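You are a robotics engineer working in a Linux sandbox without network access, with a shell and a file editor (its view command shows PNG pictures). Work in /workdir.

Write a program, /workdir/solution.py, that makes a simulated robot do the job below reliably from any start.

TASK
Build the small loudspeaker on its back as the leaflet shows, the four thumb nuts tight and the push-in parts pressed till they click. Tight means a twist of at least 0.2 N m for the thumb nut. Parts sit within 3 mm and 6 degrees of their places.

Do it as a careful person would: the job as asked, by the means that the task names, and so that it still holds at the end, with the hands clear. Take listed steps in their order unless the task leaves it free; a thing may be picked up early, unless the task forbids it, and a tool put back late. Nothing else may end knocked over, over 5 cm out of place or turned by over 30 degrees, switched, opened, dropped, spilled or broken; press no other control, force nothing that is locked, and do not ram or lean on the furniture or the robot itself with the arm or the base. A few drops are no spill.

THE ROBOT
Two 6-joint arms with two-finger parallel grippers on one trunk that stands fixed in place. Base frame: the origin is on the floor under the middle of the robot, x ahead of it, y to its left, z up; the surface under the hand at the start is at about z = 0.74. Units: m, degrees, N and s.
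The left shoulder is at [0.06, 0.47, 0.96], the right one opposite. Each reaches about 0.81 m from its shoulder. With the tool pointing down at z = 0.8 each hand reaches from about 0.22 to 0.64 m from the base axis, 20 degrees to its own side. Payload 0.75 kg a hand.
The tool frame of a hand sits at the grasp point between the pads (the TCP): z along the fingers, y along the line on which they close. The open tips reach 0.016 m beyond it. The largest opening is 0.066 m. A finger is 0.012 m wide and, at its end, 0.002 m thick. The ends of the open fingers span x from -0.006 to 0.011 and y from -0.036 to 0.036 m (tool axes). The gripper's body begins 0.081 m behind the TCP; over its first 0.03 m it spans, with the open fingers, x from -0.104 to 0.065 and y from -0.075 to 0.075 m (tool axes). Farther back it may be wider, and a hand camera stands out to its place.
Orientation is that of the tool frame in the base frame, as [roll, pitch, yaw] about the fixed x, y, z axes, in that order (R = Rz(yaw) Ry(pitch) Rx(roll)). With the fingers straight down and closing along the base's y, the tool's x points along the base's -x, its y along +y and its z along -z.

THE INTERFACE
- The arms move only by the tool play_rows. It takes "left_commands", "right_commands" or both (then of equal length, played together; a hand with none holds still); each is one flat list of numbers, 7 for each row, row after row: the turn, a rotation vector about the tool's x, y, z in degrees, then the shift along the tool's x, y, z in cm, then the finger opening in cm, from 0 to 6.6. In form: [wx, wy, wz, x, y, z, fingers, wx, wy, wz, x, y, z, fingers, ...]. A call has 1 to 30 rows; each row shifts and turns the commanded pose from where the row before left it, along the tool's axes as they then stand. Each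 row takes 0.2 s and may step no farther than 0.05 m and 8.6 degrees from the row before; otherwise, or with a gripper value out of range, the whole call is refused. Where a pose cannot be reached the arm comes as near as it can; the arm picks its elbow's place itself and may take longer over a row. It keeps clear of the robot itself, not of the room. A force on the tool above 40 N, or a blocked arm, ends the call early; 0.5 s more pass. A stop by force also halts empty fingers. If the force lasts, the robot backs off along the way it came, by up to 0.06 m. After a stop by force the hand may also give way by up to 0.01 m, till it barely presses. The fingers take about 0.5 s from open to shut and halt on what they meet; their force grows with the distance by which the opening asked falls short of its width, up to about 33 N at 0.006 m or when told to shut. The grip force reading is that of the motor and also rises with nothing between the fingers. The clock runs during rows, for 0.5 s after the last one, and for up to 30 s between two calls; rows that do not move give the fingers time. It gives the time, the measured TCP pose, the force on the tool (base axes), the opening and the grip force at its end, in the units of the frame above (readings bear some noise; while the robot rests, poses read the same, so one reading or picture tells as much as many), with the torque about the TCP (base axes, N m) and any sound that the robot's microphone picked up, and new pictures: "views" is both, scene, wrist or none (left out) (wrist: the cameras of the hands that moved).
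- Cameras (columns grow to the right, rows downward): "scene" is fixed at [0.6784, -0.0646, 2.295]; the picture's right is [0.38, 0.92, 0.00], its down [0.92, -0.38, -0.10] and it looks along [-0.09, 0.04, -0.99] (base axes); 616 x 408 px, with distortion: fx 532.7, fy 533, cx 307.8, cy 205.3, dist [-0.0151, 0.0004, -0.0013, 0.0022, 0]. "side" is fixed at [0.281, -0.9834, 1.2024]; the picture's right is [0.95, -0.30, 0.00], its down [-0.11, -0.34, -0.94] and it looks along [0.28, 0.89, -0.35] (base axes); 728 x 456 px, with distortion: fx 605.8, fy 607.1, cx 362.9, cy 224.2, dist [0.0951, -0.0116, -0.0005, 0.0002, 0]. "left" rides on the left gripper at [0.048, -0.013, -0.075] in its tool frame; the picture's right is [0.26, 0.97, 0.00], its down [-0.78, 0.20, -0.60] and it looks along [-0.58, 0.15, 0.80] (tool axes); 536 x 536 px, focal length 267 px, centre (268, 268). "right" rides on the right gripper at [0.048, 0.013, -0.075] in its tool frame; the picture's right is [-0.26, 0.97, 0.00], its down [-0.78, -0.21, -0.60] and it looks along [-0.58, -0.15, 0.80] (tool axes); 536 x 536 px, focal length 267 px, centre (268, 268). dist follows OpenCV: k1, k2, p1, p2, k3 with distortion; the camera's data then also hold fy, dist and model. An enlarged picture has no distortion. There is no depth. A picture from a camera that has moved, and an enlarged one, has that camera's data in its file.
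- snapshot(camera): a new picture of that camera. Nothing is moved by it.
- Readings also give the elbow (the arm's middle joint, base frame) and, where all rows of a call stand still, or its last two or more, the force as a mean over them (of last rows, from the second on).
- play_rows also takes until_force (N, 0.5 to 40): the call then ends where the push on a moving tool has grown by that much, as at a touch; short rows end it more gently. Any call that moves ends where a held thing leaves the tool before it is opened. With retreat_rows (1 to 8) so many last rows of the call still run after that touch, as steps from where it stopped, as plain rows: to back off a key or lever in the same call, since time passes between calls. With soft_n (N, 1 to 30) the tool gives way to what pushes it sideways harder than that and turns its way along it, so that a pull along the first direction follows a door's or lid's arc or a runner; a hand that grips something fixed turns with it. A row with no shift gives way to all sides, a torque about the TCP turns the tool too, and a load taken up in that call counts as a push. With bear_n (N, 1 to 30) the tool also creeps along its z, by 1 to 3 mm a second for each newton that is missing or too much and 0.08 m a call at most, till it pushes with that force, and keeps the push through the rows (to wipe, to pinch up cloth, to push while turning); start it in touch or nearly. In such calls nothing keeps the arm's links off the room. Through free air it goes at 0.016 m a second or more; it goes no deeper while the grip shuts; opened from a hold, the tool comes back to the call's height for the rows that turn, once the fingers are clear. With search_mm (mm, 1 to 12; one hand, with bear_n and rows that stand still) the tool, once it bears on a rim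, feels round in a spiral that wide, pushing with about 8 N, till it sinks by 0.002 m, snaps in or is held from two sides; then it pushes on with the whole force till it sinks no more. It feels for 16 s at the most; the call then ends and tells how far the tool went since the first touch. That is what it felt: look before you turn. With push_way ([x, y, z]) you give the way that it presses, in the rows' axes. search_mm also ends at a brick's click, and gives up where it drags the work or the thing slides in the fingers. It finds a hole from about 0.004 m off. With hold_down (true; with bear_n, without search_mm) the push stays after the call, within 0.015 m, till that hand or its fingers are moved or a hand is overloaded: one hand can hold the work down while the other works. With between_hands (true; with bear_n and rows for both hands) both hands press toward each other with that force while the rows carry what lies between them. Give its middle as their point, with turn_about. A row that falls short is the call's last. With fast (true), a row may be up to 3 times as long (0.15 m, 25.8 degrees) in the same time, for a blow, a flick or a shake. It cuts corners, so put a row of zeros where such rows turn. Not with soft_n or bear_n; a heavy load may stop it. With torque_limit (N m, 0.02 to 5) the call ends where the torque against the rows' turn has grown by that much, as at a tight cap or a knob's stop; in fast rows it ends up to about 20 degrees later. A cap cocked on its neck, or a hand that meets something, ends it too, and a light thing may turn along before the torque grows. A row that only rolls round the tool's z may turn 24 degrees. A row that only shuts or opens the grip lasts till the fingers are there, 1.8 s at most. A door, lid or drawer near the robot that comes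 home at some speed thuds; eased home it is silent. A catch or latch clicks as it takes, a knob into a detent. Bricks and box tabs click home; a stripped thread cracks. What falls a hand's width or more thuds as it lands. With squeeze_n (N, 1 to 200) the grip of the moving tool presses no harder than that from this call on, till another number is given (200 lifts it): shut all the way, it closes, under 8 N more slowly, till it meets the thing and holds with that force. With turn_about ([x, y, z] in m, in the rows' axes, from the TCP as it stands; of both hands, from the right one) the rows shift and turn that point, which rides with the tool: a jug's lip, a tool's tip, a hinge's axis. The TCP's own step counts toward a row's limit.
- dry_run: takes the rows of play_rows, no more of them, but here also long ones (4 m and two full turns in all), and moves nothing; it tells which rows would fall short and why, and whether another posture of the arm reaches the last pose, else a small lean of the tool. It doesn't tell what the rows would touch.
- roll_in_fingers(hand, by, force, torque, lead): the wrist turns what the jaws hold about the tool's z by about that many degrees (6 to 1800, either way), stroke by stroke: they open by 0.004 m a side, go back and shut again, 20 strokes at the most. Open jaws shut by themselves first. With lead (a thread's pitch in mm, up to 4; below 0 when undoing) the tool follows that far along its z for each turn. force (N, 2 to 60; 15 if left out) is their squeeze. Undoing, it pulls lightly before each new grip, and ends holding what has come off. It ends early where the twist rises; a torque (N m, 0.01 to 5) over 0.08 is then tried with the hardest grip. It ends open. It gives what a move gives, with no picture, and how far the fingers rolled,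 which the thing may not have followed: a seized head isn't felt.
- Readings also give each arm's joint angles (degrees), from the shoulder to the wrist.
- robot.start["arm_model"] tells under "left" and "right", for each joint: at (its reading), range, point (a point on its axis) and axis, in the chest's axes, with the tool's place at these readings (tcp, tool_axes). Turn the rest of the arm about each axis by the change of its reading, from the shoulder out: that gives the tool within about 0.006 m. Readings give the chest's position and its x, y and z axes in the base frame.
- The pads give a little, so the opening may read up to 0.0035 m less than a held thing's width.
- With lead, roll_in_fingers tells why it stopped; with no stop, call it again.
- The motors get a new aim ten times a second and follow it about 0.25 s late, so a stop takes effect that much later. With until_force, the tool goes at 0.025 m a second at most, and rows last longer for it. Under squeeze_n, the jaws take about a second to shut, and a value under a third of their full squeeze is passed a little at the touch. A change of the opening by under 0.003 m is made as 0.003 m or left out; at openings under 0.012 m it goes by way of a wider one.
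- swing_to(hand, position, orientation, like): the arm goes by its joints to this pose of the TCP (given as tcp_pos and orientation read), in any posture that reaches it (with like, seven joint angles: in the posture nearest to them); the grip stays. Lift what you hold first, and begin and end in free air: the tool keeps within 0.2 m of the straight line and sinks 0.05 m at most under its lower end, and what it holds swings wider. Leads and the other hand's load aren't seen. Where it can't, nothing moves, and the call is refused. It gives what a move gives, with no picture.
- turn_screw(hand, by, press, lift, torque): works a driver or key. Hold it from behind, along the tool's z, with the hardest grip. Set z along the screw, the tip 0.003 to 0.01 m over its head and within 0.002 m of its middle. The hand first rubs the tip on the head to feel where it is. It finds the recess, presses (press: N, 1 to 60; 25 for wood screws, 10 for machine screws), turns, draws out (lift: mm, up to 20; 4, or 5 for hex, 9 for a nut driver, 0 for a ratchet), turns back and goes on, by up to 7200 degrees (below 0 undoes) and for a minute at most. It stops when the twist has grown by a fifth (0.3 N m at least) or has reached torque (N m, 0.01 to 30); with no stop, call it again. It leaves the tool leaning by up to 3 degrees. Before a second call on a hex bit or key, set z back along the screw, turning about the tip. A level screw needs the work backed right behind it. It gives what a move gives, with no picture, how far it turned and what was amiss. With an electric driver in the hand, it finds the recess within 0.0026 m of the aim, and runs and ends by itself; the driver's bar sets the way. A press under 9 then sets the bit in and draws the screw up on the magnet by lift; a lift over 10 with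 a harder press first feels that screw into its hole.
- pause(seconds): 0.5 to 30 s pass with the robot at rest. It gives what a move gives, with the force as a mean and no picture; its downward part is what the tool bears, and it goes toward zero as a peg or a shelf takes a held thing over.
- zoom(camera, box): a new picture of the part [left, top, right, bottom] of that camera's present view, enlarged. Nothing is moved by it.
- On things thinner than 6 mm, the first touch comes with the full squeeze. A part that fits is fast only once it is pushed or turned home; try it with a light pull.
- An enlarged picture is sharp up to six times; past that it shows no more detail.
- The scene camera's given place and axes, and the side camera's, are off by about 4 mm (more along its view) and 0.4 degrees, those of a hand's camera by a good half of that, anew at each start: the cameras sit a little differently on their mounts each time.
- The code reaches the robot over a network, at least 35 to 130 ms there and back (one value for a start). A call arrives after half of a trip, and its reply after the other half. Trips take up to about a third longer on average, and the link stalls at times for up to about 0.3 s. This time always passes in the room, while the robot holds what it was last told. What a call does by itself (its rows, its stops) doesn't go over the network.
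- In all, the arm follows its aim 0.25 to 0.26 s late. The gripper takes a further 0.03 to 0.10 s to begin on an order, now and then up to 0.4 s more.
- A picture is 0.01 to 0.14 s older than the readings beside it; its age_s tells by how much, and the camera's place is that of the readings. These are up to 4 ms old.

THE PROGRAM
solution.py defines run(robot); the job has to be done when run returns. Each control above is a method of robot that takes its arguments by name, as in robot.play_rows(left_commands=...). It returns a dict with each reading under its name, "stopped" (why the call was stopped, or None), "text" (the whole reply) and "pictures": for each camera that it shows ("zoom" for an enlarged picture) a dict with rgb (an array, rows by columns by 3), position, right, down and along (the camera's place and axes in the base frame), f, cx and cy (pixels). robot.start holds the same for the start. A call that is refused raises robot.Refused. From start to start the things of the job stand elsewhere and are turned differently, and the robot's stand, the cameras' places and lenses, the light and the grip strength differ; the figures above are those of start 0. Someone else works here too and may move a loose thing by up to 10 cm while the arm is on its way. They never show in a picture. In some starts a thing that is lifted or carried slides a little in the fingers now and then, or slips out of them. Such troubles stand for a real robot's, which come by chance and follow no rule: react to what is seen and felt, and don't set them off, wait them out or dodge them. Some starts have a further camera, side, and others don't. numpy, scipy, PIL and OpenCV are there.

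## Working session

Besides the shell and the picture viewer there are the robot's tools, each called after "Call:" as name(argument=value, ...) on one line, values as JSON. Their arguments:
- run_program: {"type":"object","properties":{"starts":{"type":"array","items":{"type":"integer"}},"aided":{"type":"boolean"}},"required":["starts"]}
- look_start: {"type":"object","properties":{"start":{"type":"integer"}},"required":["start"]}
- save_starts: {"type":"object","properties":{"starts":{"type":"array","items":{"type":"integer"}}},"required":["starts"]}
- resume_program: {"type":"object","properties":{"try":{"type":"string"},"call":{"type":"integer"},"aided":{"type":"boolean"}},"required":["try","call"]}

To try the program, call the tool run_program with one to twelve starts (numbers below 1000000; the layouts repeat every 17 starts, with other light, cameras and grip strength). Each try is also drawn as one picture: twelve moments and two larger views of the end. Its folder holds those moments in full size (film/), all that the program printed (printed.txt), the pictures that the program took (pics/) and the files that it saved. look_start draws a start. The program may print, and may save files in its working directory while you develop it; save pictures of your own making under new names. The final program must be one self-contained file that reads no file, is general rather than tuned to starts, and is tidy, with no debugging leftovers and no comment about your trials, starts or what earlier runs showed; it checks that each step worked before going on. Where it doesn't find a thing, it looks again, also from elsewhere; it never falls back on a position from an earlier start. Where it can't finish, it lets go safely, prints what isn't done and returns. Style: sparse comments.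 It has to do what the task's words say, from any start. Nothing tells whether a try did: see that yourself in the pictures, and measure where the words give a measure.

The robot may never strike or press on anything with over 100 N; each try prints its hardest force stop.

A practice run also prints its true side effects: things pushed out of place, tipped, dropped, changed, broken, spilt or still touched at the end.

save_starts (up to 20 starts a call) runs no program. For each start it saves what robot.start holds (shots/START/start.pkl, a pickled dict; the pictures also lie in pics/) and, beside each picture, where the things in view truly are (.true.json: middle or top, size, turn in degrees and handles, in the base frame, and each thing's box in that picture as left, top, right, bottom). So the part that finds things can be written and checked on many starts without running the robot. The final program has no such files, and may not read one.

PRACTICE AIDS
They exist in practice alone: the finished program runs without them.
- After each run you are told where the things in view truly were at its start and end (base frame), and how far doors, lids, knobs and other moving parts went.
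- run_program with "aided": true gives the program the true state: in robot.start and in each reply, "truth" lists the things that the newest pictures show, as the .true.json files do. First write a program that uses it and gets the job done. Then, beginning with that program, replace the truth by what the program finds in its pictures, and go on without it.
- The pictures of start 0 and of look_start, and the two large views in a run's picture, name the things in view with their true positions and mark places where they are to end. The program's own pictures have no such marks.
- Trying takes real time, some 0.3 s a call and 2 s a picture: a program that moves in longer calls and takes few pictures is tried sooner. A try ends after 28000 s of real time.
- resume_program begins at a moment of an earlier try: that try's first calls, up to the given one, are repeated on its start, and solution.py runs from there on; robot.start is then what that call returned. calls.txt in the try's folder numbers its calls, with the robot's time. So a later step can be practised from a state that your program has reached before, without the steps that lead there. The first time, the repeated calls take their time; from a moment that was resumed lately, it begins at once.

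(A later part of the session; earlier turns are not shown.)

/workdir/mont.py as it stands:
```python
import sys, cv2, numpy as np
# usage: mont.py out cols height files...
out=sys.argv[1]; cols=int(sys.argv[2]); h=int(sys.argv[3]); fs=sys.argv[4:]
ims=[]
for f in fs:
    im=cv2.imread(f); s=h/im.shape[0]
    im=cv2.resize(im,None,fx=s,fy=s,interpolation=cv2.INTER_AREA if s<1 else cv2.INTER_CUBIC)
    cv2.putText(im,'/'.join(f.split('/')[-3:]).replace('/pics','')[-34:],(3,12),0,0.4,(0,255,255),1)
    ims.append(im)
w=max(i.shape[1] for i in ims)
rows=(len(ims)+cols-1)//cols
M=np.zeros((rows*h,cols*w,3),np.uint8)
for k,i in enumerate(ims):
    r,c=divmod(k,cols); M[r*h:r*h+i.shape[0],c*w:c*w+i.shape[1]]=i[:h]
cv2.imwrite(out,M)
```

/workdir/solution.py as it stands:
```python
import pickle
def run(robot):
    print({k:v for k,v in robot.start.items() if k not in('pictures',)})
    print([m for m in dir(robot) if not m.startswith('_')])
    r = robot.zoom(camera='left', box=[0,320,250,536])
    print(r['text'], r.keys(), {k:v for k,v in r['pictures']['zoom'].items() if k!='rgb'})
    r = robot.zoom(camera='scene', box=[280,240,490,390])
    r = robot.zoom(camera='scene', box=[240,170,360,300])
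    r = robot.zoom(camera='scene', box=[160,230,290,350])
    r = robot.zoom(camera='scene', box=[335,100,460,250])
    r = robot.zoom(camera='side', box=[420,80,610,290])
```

```bash
cd /workdir; cat > lib0.py <<'EOF'
import numpy as np, cv2, pickle, time
from scipy.spatial.transform import Rotation as Rot
np.set_printoptions(precision=4, suppress=True, linewidth=200)
def pose(r,h):
    return np.array(r[h+'_tcp_pos']), Rot.from_euler('xyz',r[h+'_orientation'],degrees=True).as_matrix()
DOWN=np.diag([-1.,1,-1])
def Rz(a): return Rot.from_euler('z',a,degrees=True).as_matrix()
def Ry(a): return Rot.from_euler('y',a,degrees=True).as_matrix()
def Rx(a): return Rot.from_euler('x',a,degrees=True).as_matrix()
class Arm:
    def __init__(s,robot,h):
        s.robot=robot; s.h=h; s.r=robot.start
        s.p,s.R=pose(s.r,h); s.g=6.6
    def rows(s,p,R,g,step=0.04,ang=8):
        rv=Rot.from_matrix(s.R.T@R).as_rotvec(degrees=True)
        n=max(1,int(np.ceil(max(np.linalg.norm(p-s.p)/step,np.linalg.norm(rv)/ang))))
        out=[]; Rk=s.R.copy()
        for k in range(n):
            out.append([*(rv/n),*(Rk.T@(p-s.p)/n*100),g])
            Rk=Rk@Rot.from_rotvec(rv/n,degrees=True).as_matrix()
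        return out
    def go(s,p=None,R=None,g=None,step=0.04,hold=0,**kw):
        p=s.p if p is None else np.array(p,float); R=s.R if R is None else R; g=s.g if g is None else g
        rows=s.rows(p,R,g,step)+[[0,0,0,0,0,0,g]]*hold
        for i in range(0,len(rows),30):
            s.r=s.robot.play_rows(**{s.h+'_commands':[float(x) for r in rows[i:i+30] for x in r]},**kw)
        s.p,s.R,s.g=p,R,g
        return s.r
    def show(s,tag=''):
        p,R=pose(s.r,s.h)
        print(tag,'t',s.r['time_s'],'cmd',s.p,'err mm',((p-s.p)*1000).round(1),'rot',Rot.from_matrix(R@s.R.T).as_rotvec(degrees=True).round(1),'F',s.r[s.h+'_ft_force'],'gap',s.r[s.h+'_finger_gap'],s.r['stopped'])
EOF
cat lib0.py > solution.py; cat >> solution.py <<'EOF'
def run(robot):
    L=Arm(robot,'left'); R=Arm(robot,'right')
    R.go([0.3,-0.4,1.0]); R.show()
    L.go([0.50,0.02,0.98],Rz(-25)@Ry(-12)@DOWN); L.show(); print(L.r['text'])
    for k in range(3):
        L.go(hold=1); L.show()
    robot.snapshot(camera='left')
    for y in (140,270,400):
      for x in (0,130,260,390):
        robot.zoom(camera='left',box=[x,y,x+140,y+136])
    print(robot.dry_run(left_commands=[0,0,0,-30,0,0,6.6])['text'])
    print(robot.dry_run(left_commands=[0,0,0,3,0,0,6.6]))
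EOF
```

```text
(no output)
```

Call:
run_program(starts=[0])

```text
start 0: the program ran to its end; ended at 8 s after 20 calls; force stops 0; side effects: none; picture: runs/003_start0/film.png
truly, at the start (base frame, m): speaker cabinet middle [0.601, -0.062, 0.785], turned 175.0 degrees; damping block middle [0.555, 0.399, 0.752], turned 102.0 degrees; damping block middle [0.694, 0.346, 0.752], turned -21.0 degrees; speaker baffle middle [0.671, -0.322, 0.756], turned -149.0 degrees; crossover board middle [0.714, 0.238, 0.752], turned 103.0 degrees; thumb nut middle [0.48, -0.25, 0.747], turned -178.0 degrees; thumb nut middle [0.404, -0.08, 0.747], turned 170.0 degrees; thumb nut middle [0.475, -0.394, 0.747], turned -180.0 degrees; thumb nut middle [0.372, -0.026, 0.747], turned -150.0 degrees; woofer middle [0.488, 0.252, 0.775], turned -1.0 degrees; tweeter middle [0.514, 0.142, 0.756], turned 87.0 degrees; bass vent middle [0.603, 0.153, 0.755], turned -173.0 degrees; bass vent middle [0.38, 0.346, 0.755], turned -105.0 degrees; level knob middle [0.41, -0.268, 0.749], turned 12.0 degrees; baffle rest middle [0.651, -0.349, 0.747], turned -61.0 degrees
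truly, at the end (base frame, m): speaker cabinet middle [0.601, -0.062, 0.785], turned 175.0 degrees; damping block middle [0.555, 0.399, 0.752], turned 102.0 degrees; damping block middle [0.694, 0.346, 0.752], turned -21.0 degrees; speaker baffle middle [0.671, -0.322, 0.756], turned -149.0 degrees; crossover board middle [0.714, 0.238, 0.752], turned 103.0 degrees; thumb nut middle [0.48, -0.25, 0.747], turned -178.0 degrees; thumb nut middle [0.404, -0.08, 0.747], turned 170.0 degrees; thumb nut middle [0.475, -0.394, 0.747], turned -180.0 degrees; thumb nut middle [0.372, -0.026, 0.747], turned -150.0 degrees; woofer middle [0.488, 0.252, 0.775], turned -1.0 degrees; tweeter middle [0.514, 0.142, 0.756], turned 87.0 degrees; bass vent middle [0.603, 0.153, 0.755], turned -173.0 degrees; bass vent middle [0.38, 0.346, 0.755], turned -105.0 degrees; level knob middle [0.41, -0.268, 0.749], turned 12.0 degrees; leaflet middle [0.884, 0.048, 0.873], turned -90.0 degrees; baffle rest middle [0.651, -0.349, 0.747], turned -61.0 degrees
 t 1.8 cmd [ 0.3 -0.4  1. ] err mm [ 1.8  2.1 -0.3] rot [0.3 0.  0.1] F [9.3, 2.6, 2.8] gap 0.066 None
 t 3.7 cmd [0.5  0.02 0.98] err mm [-20.5  31.2  11. ] rot [0.6 1.9 4.5] F [-4.8, 3.7, 1.0] gap 0.066 None
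time_s: 3.7
left_tcp_pos: [0.4795, 0.0512, 0.991]
left_orientation: [-179.8, 10.0, 159.5]
left_ft_force: [-4.8, 3.7, 1.0]
left_ft_torque: [-0.25, -0.12, -0.02]
left_finger_gap: 0.066
left_grip_force: 0.1
left_joint angles: [46.3, 55.7, 0.0, 13.2, -4.2, 102.0, 24.6]
left_elbow: [0.2539, 0.2659, 1.0799]
left hand out of reach, approached as far as the arm can: row 6 (row 6: the arm is stretched; short by 0.039 m and 5.0 degrees)
right_tcp_pos: [0.301, -0.3999, 0.9992]
right_orientation: [-179.7, -0.5, -180.0]
right_ft_force: [8.4, 3.2, 0.9]
right_ft_torque: [0.03, -0.26, 0.01]
right_finger_gap: 0.066
right_grip_force: 0.1
right_joint angles: [16.3, -18.7, 0.0, 121.1, -0.1, 78.3, 16.3]
right_elbow: [0.0221, -0.481, 1.263]
left joints allow a turn about the tool's z of: [200.0, -150.0]
chest position: [0.0001, -0.0, 0.96]
chest axes: [[1.0, 0.0, 0.0], [0.0, 1.0, 0.0], [0.0, 0.0, 1.0]]
 t 4.7 cmd [0.5  0.02 0.98] err mm [-20.7  30.9  10.9] rot [0.6 1.9 4.4] F [-3.1, 4.7, 1.1] gap 0.066 None
 t 5.7 cmd [0.5  0.02 0.98] err mm [-20.7  30.8  11. ] rot [0.6 1.9 4.4] F [-2.2, 3.2, 0.5] gap 0.066 None
 t 6.6 cmd [0.5  0.02 0.98] err mm [-20.8  30.7  11. ] rot [0.6 1.9 4.4] F [-2.5, 4.1, 1.5] gap 0.066 None
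left hand would fall short: row 1 (row 1: the arm is stretched; short by 0.3 m and 0.0 degrees; no clear posture reaches the last pose from here)
{'stopped': None, 'text': 'every row is in reach', 'every row is in reach': '', 'pictures': {}}
```

```bash
cd /workdir; ls runs/003_start0/pics | head -50 | tr '\n' ' '; python3 - <<'EOF'
import cv2,glob,json,numpy as np
fs=sorted(glob.glob('runs/003_start0/pics/*zoom.png'))
M=np.zeros((536*4,536*4,3),np.uint8)
for f in fs:
    im=cv2.imread(f); j=json.load(open(f[:-3]+'json'))
    s=267.4*4/j['f']
    A=np.array([[s,0,268*4-j['cx']*s],[0,s,268*4-j['cy']*s]])
    w=cv2.warpAffine(im,A,M.shape[:2]); m=cv2.warpAffine(np.ones(im.shape[:2],np.uint8)*255,A,M.shape[:2])==255
    M[m]=w[m]
cv2.imwrite('/tmp/m.png',M[560:][::-1,::-1])
EOF
```

```text
000_left.json 000_left.png 000_right.json 000_right.png 000_scene.json 000_scene.png 000_side.json 000_side.png 007_left.json 007_left.png 008_zoom.json 008_zoom.png 009_zoom.json 009_zoom.png 010_zoom.json 010_zoom.png 011_zoom.json 011_zoom.png 012_zoom.json 012_zoom.png 013_zoom.json 013_zoom.png 014_zoom.json 014_zoom.png 015_zoom.json 015_zoom.png 016_zoom.json 016_zoom.png 017_zoom.json 017_zoom.png 018_zoom.json 018_zoom.png 019_zoom.json 019_zoom.png 
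```

View /tmp/m.png

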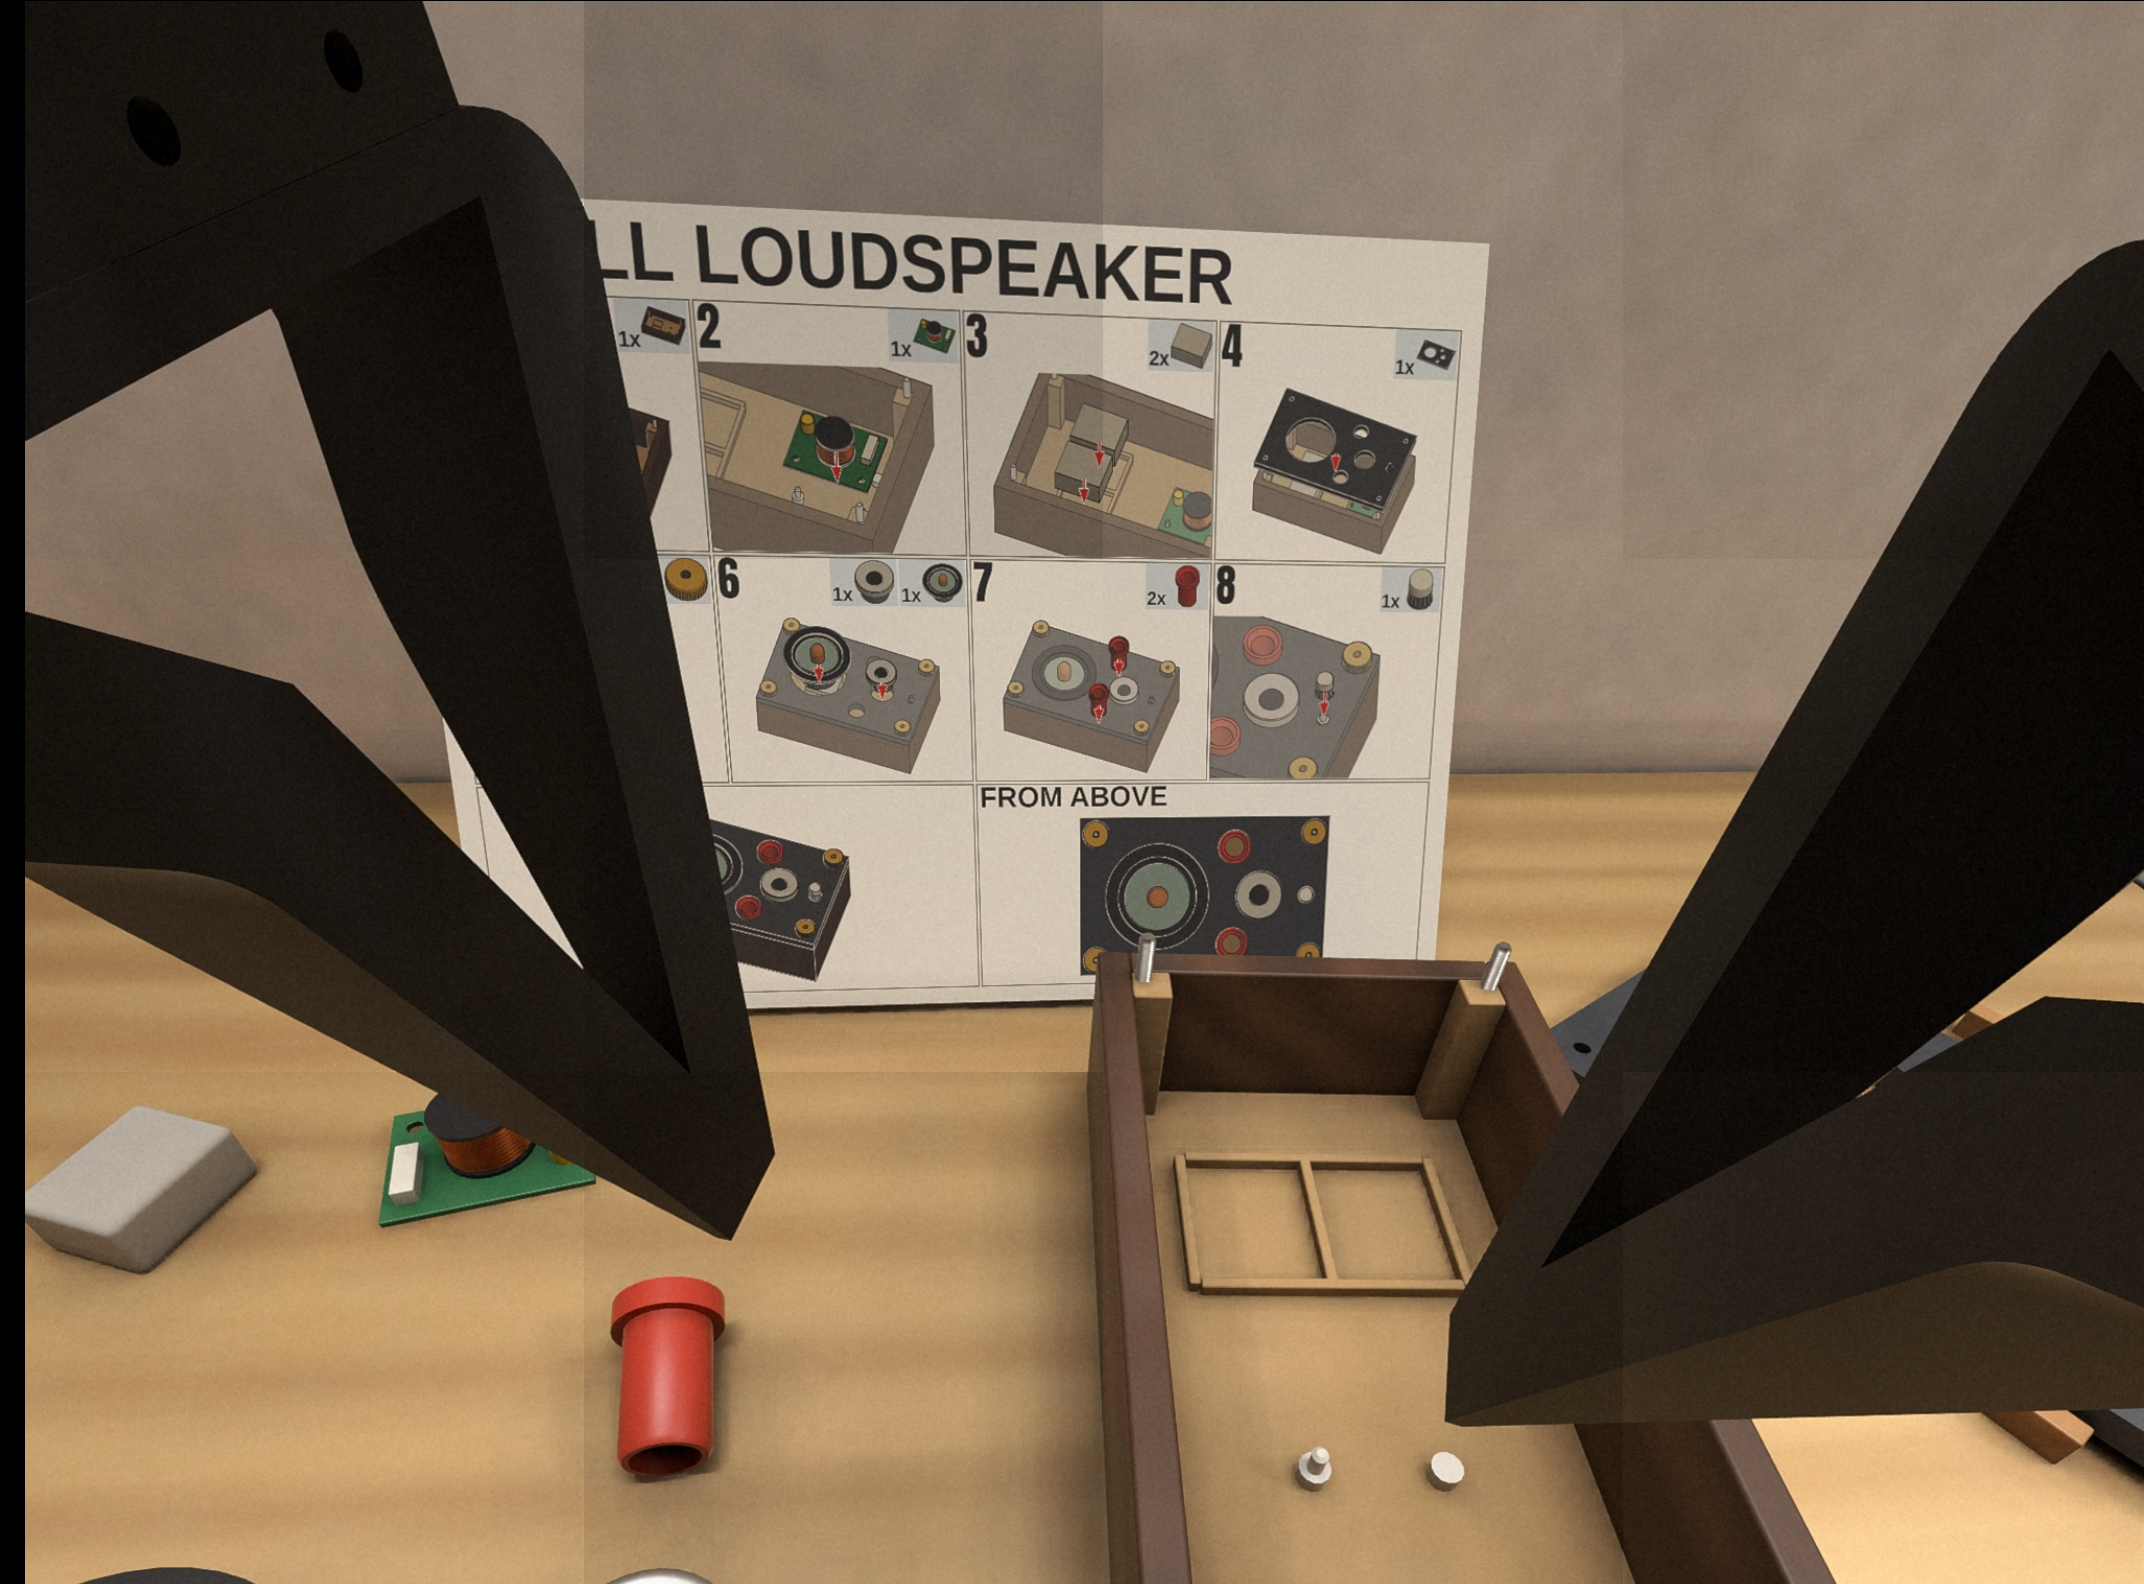

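```bash
cd /workdir
python3 - <<'EOF'
import json,pickle,numpy as np,collections
from scipy.optimize import least_squares
from scipy.spatial.transform import Rotation as Rot
S=collections.defaultdict(set)
for s in range(17):
    for c in ['scene','left','right','side']:
        for t in json.load(open(f'shots/{s}/pics/000_{c}.true.json'))['things']:
            S[t['name']].add(tuple(t['size'])); 
            for k in t:
                if k not in('name','centre','size','yaw','tilt','foot_top_z','box'): print(k,t)
print(dict(S))
for s in range(17):
    st=pickle.load(open(f'shots/{s}/start.pkl','rb'))
    o=f'{s} '
    for c in ['left','right']:
        P=st['pictures'][c]; R=np.array([P['right'],P['down'],P['along']])
        X=[];U=[]
        for t in json.load(open(f'shots/{s}/pics/000_{c}.true.json'))['things']:
            b=t['box']
            if max(t['size'])<0.06 and min(b)>0 and max(b)<535:
                X.append(t['centre']);U.append([(b[0]+b[2])/2,(b[1]+b[3])/2])
        X=np.array(X);U=np.array(U)
        if len(X)<2: o+=' -'; continue
        def f(x):
            q=(X-P['position'])@Rot.from_rotvec(x).as_matrix()@R.T
            return (q[:,:2]/q[:,2:]*P['f']+268-U).ravel()
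        r=least_squares(f,np.zeros(3))
        o+=f" {c} n{len(X)} rot {np.degrees(r.x).round(1)} rms {np.sqrt((r.fun**2).mean()):.1f} |"
    print(o)
EOF
```

```text
{'speaker cabinet': {(0.26, 0.16, 0.091)}, 'damping block': {(0.05, 0.041, 0.024)}, 'speaker baffle': {(0.26, 0.16, 0.024)}, 'crossover board': {(0.072, 0.055, 0.025)}, 'thumb nut': {(0.027, 0.027, 0.014)}, 'woofer': {(0.108, 0.108, 0.071)}, 'tweeter': {(0.05, 0.05, 0.032)}, 'bass vent': {(0.034, 0.034, 0.051)}, 'level knob': {(0.017, 0.017, 0.019)}, 'baffle rest': {(0.213, 0.12, 0.014)}}Traceback (most recent call last):
  File "<stdin>", line 19, in <module>
KeyError: 'box'
```

```bash
cd /workdir; cat shots/0/pics/000_left.true.json | head -c 700; echo; ls runs/003_start0/pics/*.json | head -3; cat runs/003_start0/pics/007_left.json; cat runs/002_start0/pics/003_zoom.json; python3 mont.py /tmp/m2.png 3 408 shots/{10,11,12,13,14,15,16}/pics/000_scene.png shots/{15,4}/pics/000_side.png
```

```text
{"time_s": 0.0, "things": [{"name": "speaker cabinet", "centre": [0.601, -0.062, 0.785], "size": [0.26, 0.16, 0.091], "yaw": 175.0, "tilt": 0, "foot_top_z": [0.74, 0.831], "box": [0, 135, 122, 317]}, {"name": "damping block", "centre": [0.555, 0.399, 0.752], "size": [0.05, 0.041, 0.024], "yaw": 102.0, "tilt": 0, "foot_top_z": [0.74, 0.764], "box": [334, 263, 350, 290]}, {"name": "damping block", "centre": [0.694, 0.346, 0.752], "size": [0.05, 0.041, 0.024], "yaw": -21.0, "tilt": 0, "foot_top_z": [0.74, 0.764], "box": [280, 311, 312, 341]}, {"name": "speaker baffle", "centre": [0.671, -0.322, 0.756], "size": [0.26, 0.16, 0.024], "yaw": -149.0, "tilt": 2, "foot_top_z": [0.74, 0.772]}, {"name":
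runs/003_start0/pics/000_left.json
runs/003_start0/pics/000_right.json
runs/003_start0/pics/000_scene.json
{"position": [0.418, 0.0607, 1.0572], "right": [0.1047, 0.9933, -0.0482], "down": [0.6916, -0.0379, 0.7213], "along": [0.7147, -0.109, -0.691], "f": 267.4, "cx": 268.0, "cy": 268.0, "age_s": 0.038}{"position": [0.6784, -0.0646, 2.295], "right": [0.3806, 0.9248, 0.0], "down": [0.92, -0.3786, -0.1017], "along": [-0.0941, 0.0387, -0.9948], "f": 1680.7, "cx": 332.8, "cy": 111.3, "age_s": 0.046}
```

View /tmp/m2.png

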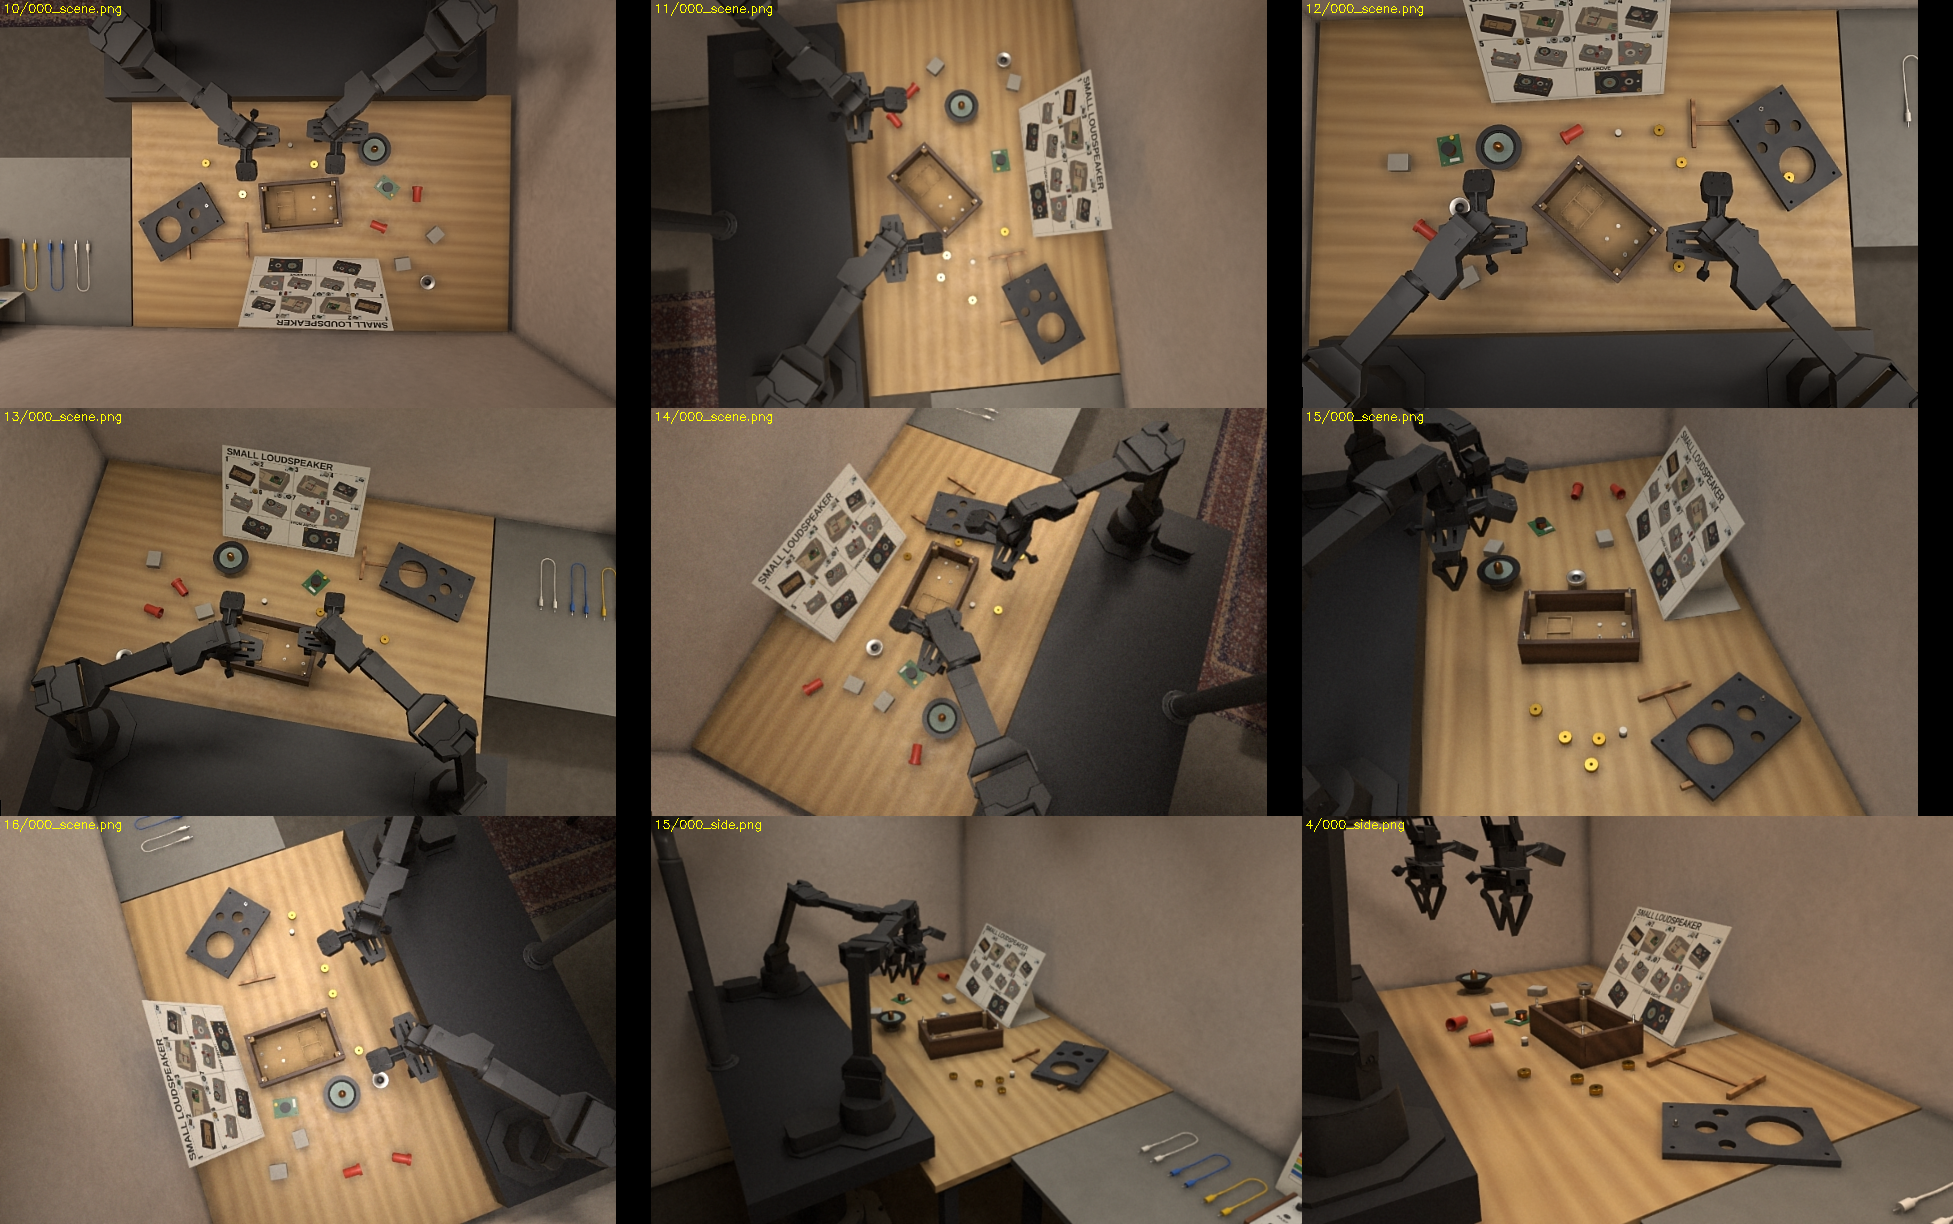

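```bash
cd /workdir; python3 - <<'EOF'
import json,pickle,numpy as np,collections
from scipy.optimize import least_squares
from scipy.spatial.transform import Rotation as Rot
for s in range(17):
    st=pickle.load(open(f'shots/{s}/start.pkl','rb'))
    o=f'{s} '
    for c in ['left','right']:
        P=st['pictures'][c]; R=np.array([P['right'],P['down'],P['along']])
        X=[];U=[]
        for t in json.load(open(f'shots/{s}/pics/000_{c}.true.json'))['things']:
            b=t.get('box')
            if b and max(t['size'])<0.08 and min(b)>0 and max(b)<535:
                X.append(t['centre']);U.append([(b[0]+b[2])/2,(b[1]+b[3])/2])
        X=np.array(X);U=np.array(U)
        if len(X)<3: o+=' -'; continue
        def f(x):
            q=(X-P['position'])@Rot.from_rotvec(x).as_matrix()@R.T
            return (q[:,:2]/q[:,2:]*P['f']+268-U).ravel()
        r=least_squares(f,np.zeros(3),loss='soft_l1')
        o+=f" {c} n{len(X)} rot {np.degrees(r.x).round(1)} rms {np.sqrt((r.fun**2).mean()):.1f} |"
    print(o)
EOF
```

```text
0  left n7 rot [0.4 0.1 0.3] rms 2.5 | right n5 rot [5.  2.3 2.1] rms 1.4 |
1  left n7 rot [ 2.1  0.9 -1.7] rms 3.7 | right n3 rot [-4.  -1.4  4. ] rms 0.5 |
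2  left n8 rot [ 2.2 -0.6 -0.3] rms 2.9 | right n4 rot [-0.7 -0.7  5. ] rms 0.2 |
3  left n6 rot [ 2.2 -1.5  3. ] rms 1.5 | right n5 rot [-1.1  0.8 -0. ] rms 0.5 |
4  left n6 rot [ 4.5 -2.2  2.6] rms 2.1 | right n6 rot [ 1.3 -1.   1.5] rms 0.5 |
5  left n6 rot [ 2.   0.4 -4.1] rms 1.8 | right n5 rot [-1.5 -0.4  1.4] rms 0.7 |
6  left n5 rot [-0.   2.1 -0.8] rms 3.2 | right n4 rot [-1.1 -0.1 -1.4] rms 0.8 |
7  left n7 rot [ 1.  -1.6  0.9] rms 2.7 | right n6 rot [ 1.8 -0.1  0.3] rms 0.9 |
8  left n6 rot [ 0.1 -2.4 -2.7] rms 1.2 | right n4 rot [-1.6  2.4 -3.8] rms 0.6 |
9  left n6 rot [-0.  -0.5  1.6] rms 2.2 | right n4 rot [ 1.   2.  -0.6] rms 1.3 |
10  left n8 rot [ 3.2 -2.8 -3. ] rms 4.2 | right n4 rot [2.1 1.5 0.6] rms 0.5 |
11  left n7 rot [-0.4 -0.9 -1.3] rms 2.8 | right n5 rot [-1.4  1.2  1. ] rms 0.9 |
12  left n6 rot [-0.6  2.2  1.8] rms 3.5 | right n4 rot [ 2.   1.4 -3. ] rms 1.1 |
13  left n6 rot [-0.6 -4.4  1.7] rms 4.0 | right n4 rot [-1.1 -0.5  1.5] rms 2.3 |
14  left n6 rot [2.  1.2 0.2] rms 3.4 | right n6 rot [ 3.8  1.7 -1.6] rms 1.7 |
15  left n6 rot [-0.6  0.7  0.2] rms 9.0 | right n4 rot [-2.1  2.1  1.5] rms 0.5 |
16  left n7 rot [-1.4 -1.5  1.1] rms 2.0 | right n6 rot [-1.6  0.   3.8] rms 1.7 |
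```

```bash
cd /workdir; cat >> lib0.py <<'EOF'
class Log:
    def __init__(s,robot):
        s.robot=robot; s.start=robot.start; s.Refused=robot.Refused; s.L=[('start',{},s.strip(robot.start))]
    def strip(s,r):
        d={k:v for k,v in r.items() if k!='pictures'}
        d['pictures']={c:{k:v for k,v in p.items() if k!='rgb'} for c,p in r['pictures'].items()}
        return d
    def __getattr__(s,n):
        def f(**kw):
            r=getattr(s.robot,n)(**kw); s.L.append((n,kw,s.strip(r))); return r
        return f
    def save(s): pickle.dump(s.L,open('log.pkl','wb'))
def things(r,name): return [t for t in r['truth'] if t['name']==name]
SH={'left':np.array([.06,.47,.96]),'right':np.array([.06,-.47,.96])}
def heading(h,p): return np.degrees(np.arctan2(p[1]-SH[h][1],p[0]-SH[h][0]))
EOF
cat lib0.py > solution.py; cat >> solution.py <<'EOF'
def run(robot):
    robot=Log(robot); t0=time.time()
    A={h:Arm(robot,h) for h in('left','right')}
    cab=np.array(things(robot.start,'speaker cabinet')[0]['centre'])
    rng=np.random.default_rng(1)
    park={'left':[0.2,0.6,1.05],'right':[0.2,-0.6,1.05]}
    for h in A: A[h].go(park[h],Rz(heading(h,park[h]))@DOWN); A[h].show()
    robot.snapshot(camera='scene')
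    for h in A:
        a=A[h]
        if np.linalg.norm((cab-SH[h])[:2])>0.66: continue
        n=0
        while n<22:
            yaw=heading(h,cab)+rng.uniform(-130,130); tilt=rng.choice([0,0,0,-15,15,25])
            p=cab+Rz(yaw)@[-rng.uniform(0,.15),rng.uniform(-.05,.05),rng.uniform(.09,.2)]
            if np.linalg.norm((p-SH[h])[:2])>0.57 or p[0]<0.22: continue
            n+=1
            R=Rz(yaw)@Ry(tilt*1.0)@DOWN
            a.go(R=Rz(heading(h,cab))@DOWN) if Rot.from_matrix(R@a.R.T).magnitude()>1.7 else None
            a.go(p,R,hold=1,views='wrist'); a.show()
        a.go(R=Rz(heading(h,cab))@DOWN)
        a.go(park[h],Rz(heading(h,park[h]))@DOWN)
    print('real',time.time()-t0)
    robot.save(); print(' '*1500)
EOF
```

```text
(no output)
```

Call:
run_program(starts=[13,1,3], aided=true)

```text
start 13: the program ran to its end; ended at 138 s after 58 calls; force stops 0; side effects: none; picture: runs/004_start13/film.png
truly, at the start (base frame, m): speaker cabinet middle [0.384, 0.065, 0.785], turned -94.0 degrees; damping block middle [0.606, 0.477, 0.752], turned -175.0 degrees; damping block middle [0.465, 0.284, 0.752], turned 119.0 degrees; speaker baffle middle [0.673, -0.365, 0.766], turned -105.0 degrees; crossover board middle [0.62, -0.029, 0.752], turned 146.0 degrees; thumb nut middle [0.471, -0.258, 0.747], turned 87.0 degrees; thumb nut middle [0.524, -0.057, 0.747], turned 16.0 degrees; thumb nut middle [0.545, -0.116, 0.747], turned -26.0 degrees; thumb nut middle [0.329, -0.284, 0.747], turned -35.0 degrees; woofer middle [0.639, 0.238, 0.775], turned -74.0 degrees; tweeter middle [0.285, 0.477, 0.756], turned -145.0 degrees; bass vent middle [0.527, 0.374, 0.755], turned -132.0 degrees; bass vent middle [0.442, 0.436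, 0.755], turned 77.0 degrees; level knob middle [0.529, 0.114, 0.749], turned 157.0 degrees
truly, at the end (base frame, m): speaker cabinet middle [0.384, 0.065, 0.785], turned -94.0 degrees; damping block middle [0.606, 0.477, 0.752], turned -175.0 degrees; damping block middle [0.465, 0.284, 0.752], turned 119.0 degrees; speaker baffle middle [0.673, -0.365, 0.766], turned -105.0 degrees; crossover board middle [0.62, -0.029, 0.752], turned 146.0 degrees; thumb nut middle [0.471, -0.258, 0.747], turned 87.0 degrees; thumb nut middle [0.524, -0.057, 0.747], turned 16.0 degrees; thumb nut middle [0.545, -0.116, 0.747], turned -26.0 degrees; thumb nut middle [0.329, -0.284, 0.747], turned -35.0 degrees; woofer middle [0.639, 0.238, 0.775], turned -74.0 degrees; tweeter middle [0.285, 0.477, 0.756], turned -145.0 degrees; bass vent middle [0.527, 0.374, 0.755], turned -132.0 degrees; bass vent middle [0.442, 0.436, 0.755], turned 77.0 degrees; level knob middle [0.529, 0.114, 0.749], turned 157.0 degrees
0.0143  0.908 ] err mm [-19.9  56.9 -17.5] rot [ 12.   -6.9 -15.6] F [-3.8, -14.3, -0.9] gap 0.0659 None
 t 122.5 cmd [ 0.3193 -0.0068  0.9707] err mm [-33.7  28.1 -36.3] rot [  9.5  -6.1 -15.9] F [0.0, 0.4, -6.5] gap 0.0659 None
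 t 123.9 cmd [0.2545 0.0064 0.8993] err mm [-17.   58.5 -13. ] rot [ 12.2  -6.7 -15.9] F [1.2, 3.4, 3.9] gap 0.0659 None
 t 125.5 cmd [0.326  0.0211 0.9709] err mm [-27.   24.3  -9.1] rot [ 11.9  -6.8 -15.7] F [-11.7, -22.3, -5.8] gap 0.0659 None
 t 127.1 cmd [0.3356 0.0219 0.9112] err mm [-16.9  31.6 -27.6] rot [  9.9  -5.9 -16.3] F [9.9, 20.9, -1.1] gap 0.0659 None
 t 128.7 cmd [ 0.3598 -0.0508  0.8999] err mm [-34.6  36.3 -18.6] rot [ 12.1  -6.4 -16. ] F [-11.7, -20.0, -1.3] gap 0.0659 None
 t 131.4 cmd [0.2911 0.0393 0.8986] err mm [ -7.8  47.6 -27.2] rot [  9.7  -5.9 -15.4] F [15.0, 25.3, -0.3] gap 0.0659 None
 t 133.0 cmd [0.2486 0.0487 0.9445] err mm [ -9.8  52.8 -28.9] rot [  9.9  -6.3 -15.7] F [8.1, 25.0, 1.2] gap 0.0659 None
real 186.50918436050415

start 1: the program ran to its end; ended at 90 s after 35 calls; force stops 1, the hardest at 47 N; side effects: none; picture: runs/004_start1/film.png
truly, at the start (base frame, m): speaker cabinet middle [0.416, -0.154, 0.785], turned -174.0 degrees; damping block middle [0.647, -0.074, 0.752], turned -49.0 degrees; damping block middle [0.563, 0.009, 0.752], turned -76.0 degrees; speaker baffle middle [0.765, -0.413, 0.763], turned 154.0 degrees; crossover board middle [0.662, 0.113, 0.752], turned 125.0 degrees; thumb nut middle [0.59, -0.542, 0.747], turned 21.0 degrees; thumb nut middle [0.437, -0.358, 0.747], turned -43.0 degrees; thumb nut middle [0.399, -0.308, 0.747], turned 98.0 degrees; thumb nut middle [0.314, -0.357, 0.747], turned 64.0 degrees; woofer middle [0.362, 0.126, 0.775], turned -42.0 degrees; tweeter middle [0.526, 0.15, 0.756], turned -110.0 degrees; bass vent middle [0.505, 0.489, 0.755], turned -136.0 degrees; bass vent middle [0.5, 0.239, 0.755], turned 34.0 degrees; level knob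 middle [0.403, 0.015, 0.749], turned 5.0 degrees; baffle rest middle [0.729, -0.357, 0.747], turned -91.0 degrees
truly, at the end (base frame, m): speaker cabinet middle [0.416, -0.154, 0.785], turned -174.0 degrees; damping block middle [0.647, -0.074, 0.752], turned -49.0 degrees; damping block middle [0.563, 0.009, 0.752], turned -76.0 degrees; speaker baffle middle [0.765, -0.413, 0.763], turned 154.0 degrees; crossover board middle [0.662, 0.113, 0.752], turned 125.0 degrees; thumb nut middle [0.59, -0.542, 0.747], turned 21.0 degrees; thumb nut middle [0.437, -0.358, 0.747], turned -43.0 degrees; thumb nut middle [0.399, -0.308, 0.747], turned 98.0 degrees; thumb nut middle [0.314, -0.357, 0.747], turned 64.0 degrees; woofer middle [0.362, 0.126, 0.775], turned -42.0 degrees; tweeter middle [0.526, 0.15, 0.756], turned -110.0 degrees; bass vent middle [0.505, 0.489, 0.755], turned -136.0 degrees; bass vent middle [0.5, 0.239, 0.755], turned 34.0 degrees; level knob middle [0.403, 0.015, 0.749], turned 5.0 degrees
 None
 t 64.9 cmd [ 0.4506 -0.1914  0.9453] err mm [-1.  -0.7  1.8] rot [-0.4 -0.2 -0.4] F [-12.4, -9.4, -3.9] gap 0.0659 None
 t 66.7 cmd [ 0.5202 -0.2601  0.928 ] err mm [-2.3 -1.2  3.7] rot [-0.2  0.4 -0.2] F [-13.3, -8.2, -1.8] gap 0.0659 None
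 t 68.3 cmd [ 0.5155 -0.1671  0.9491] err mm [-0.4 -4.5  2.4] rot [-0.4 -0.5 -0.4] F [-15.9, -13.9, -4.0] gap 0.0659 None
 t 69.7 cmd [ 0.5051 -0.2485  0.9476] err mm [  2.3   2.4 -13.2] rot [-1.   0.9 -0.2] F [16.2, 9.2, -1.1] gap 0.0659 None
 t 75.7 cmd [ 0.4009 -0.1107  0.8819] err mm [ 0.8 -0.9  4.2] rot [-0.3 -0.7 -0. ] F [3.1, 1.6, 4.3] gap 0.0659 None
 t 81.0 cmd [ 0.4407 -0.1665  0.9098] err mm [ -1.6  -0.4 -13.3] rot [-1.4  0.8 -0.2] F [9.9, 10.4, -1.4] gap 0.0659 None
 t 82.8 cmd [ 0.4668 -0.2123  0.9039] err mm [-1.1  0.5  1.7] rot [-0.5 -0.6  0.6] F [-11.3, -7.6, -1.9] gap 0.0659 None
 t 85.4 cmd [ 0.3964 -0.1473  0.9168] err mm [  1.3  -2.2 -10.9] rot [-1.6  0.8  0.1] F [12.5, 10.8, -1.1] gap 0.0659 None
real 119.07818865776062

start 3: the program ran to its end; ended at 87 s after 33 calls; force stops 0; side effects: none; picture: runs/004_start3/film.png
truly, at the start (base frame, m): speaker cabinet middle [0.443, 0.127, 0.785], turned -177.0 degrees; damping block middle [0.487, 0.468, 0.752], turned -151.0 degrees; damping block middle [0.585, 0.517, 0.752], turned -174.0 degrees; speaker baffle middle [0.569, -0.345, 0.759], turned 41.0 degrees; crossover board middle [0.477, 0.32, 0.752], turned -50.0 degrees; thumb nut middle [0.528, -0.056, 0.747], turned 76.0 degrees; thumb nut middle [0.327, -0.007, 0.747], turned -90.0 degrees; thumb nut middle [0.432, -0.035, 0.747], turned -172.0 degrees; thumb nut middle [0.52, -0.15, 0.747], turned 167.0 degrees; woofer middle [0.335, 0.403, 0.775], turned 75.0 degrees; tweeter middle [0.612, 0.432, 0.756], turned 19.0 degrees; bass vent middle [0.705, 0.545, 0.755], turned -81.0 degrees; bass vent middle [0.774, 0.46, 0.755], turned 138.0 degrees; level knob middle [0.345, -0.133, 0.749], turned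 71.0 degrees
truly, at the end (base frame, m): speaker cabinet middle [0.443, 0.127, 0.785], turned -177.0 degrees; damping block middle [0.487, 0.468, 0.752], turned -151.0 degrees; damping block middle [0.585, 0.517, 0.752], turned -174.0 degrees; speaker baffle middle [0.569, -0.345, 0.759], turned 41.0 degrees; crossover board middle [0.477, 0.32, 0.752], turned -50.0 degrees; thumb nut middle [0.528, -0.056, 0.747], turned 76.0 degrees; thumb nut middle [0.327, -0.007, 0.747], turned -90.0 degrees; thumb nut middle [0.432, -0.035, 0.747], turned -172.0 degrees; thumb nut middle [0.52, -0.15, 0.747], turned 167.0 degrees; woofer middle [0.335, 0.403, 0.775], turned 75.0 degrees; tweeter middle [0.612, 0.432, 0.756], turned 19.0 degrees; bass vent middle [0.705, 0.545, 0.755], turned -81.0 degrees; bass vent middle [0.774, 0.46, 0.755], turned 138.0 degrees; level knob middle [0.345, -0.133, 0.749], turned 71.0 degrees
.1 -0.2 -0. ] F [-7.6, 8.7, -1.8] gap 0.0659 None
 t 58.0 cmd [0.3495 0.0113 0.928 ] err mm [2.  1.7 3.1] rot [ 0.2 -0.5 -0.1] F [-5.8, 7.8, 0.0] gap 0.0659 None
 t 59.9 cmd [0.3593 0.0277 0.9476] err mm [  0.9   2.5 -12.1] rot [1.4 0.7 0.1] F [-6.3, 8.6, -5.8] gap 0.0659 None
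 t 66.0 cmd [0.4843 0.147  0.8819] err mm [ 0.1 -1.4  5.8] rot [-0.5 -0.2  0.1] F [-0.7, -0.8, 3.7] gap 0.0659 None
 t 71.5 cmd [0.4334 0.1011 0.9098] err mm [  2.3   2.6 -14.9] rot [ 1.3  1.2 -0.1] F [18.4, -13.9, -0.9] gap 0.0659 None
 t 73.3 cmd [0.3909 0.0699 0.9039] err mm [2.  2.1 2.6] rot [0.1 0.  0.4] F [-8.4, 10.0, -0.7] gap 0.0659 None
 t 76.0 cmd [0.4474 0.1473 0.9168] err mm [  0.2  -0.5 -13.4] rot [1.  1.3 0.1] F [14.5, -11.9, 0.0] gap 0.0659 None
 t 79.0 cmd [0.3705 0.1436 0.9445] err mm [ 2.2  0.  -9.6] rot [0.9 0.7 0.1] F [11.0, -11.8, -2.0] gap 0.0659 None
 t 80.5 cmd [0.4003 0.0983 0.8966] err mm [-0.9  2.5  1.5] rot [ 0.1 -0.1 -0. ] F [-7.6, 13.7, -0.3] gap 0.0659 None
real 114.50710773468018
```

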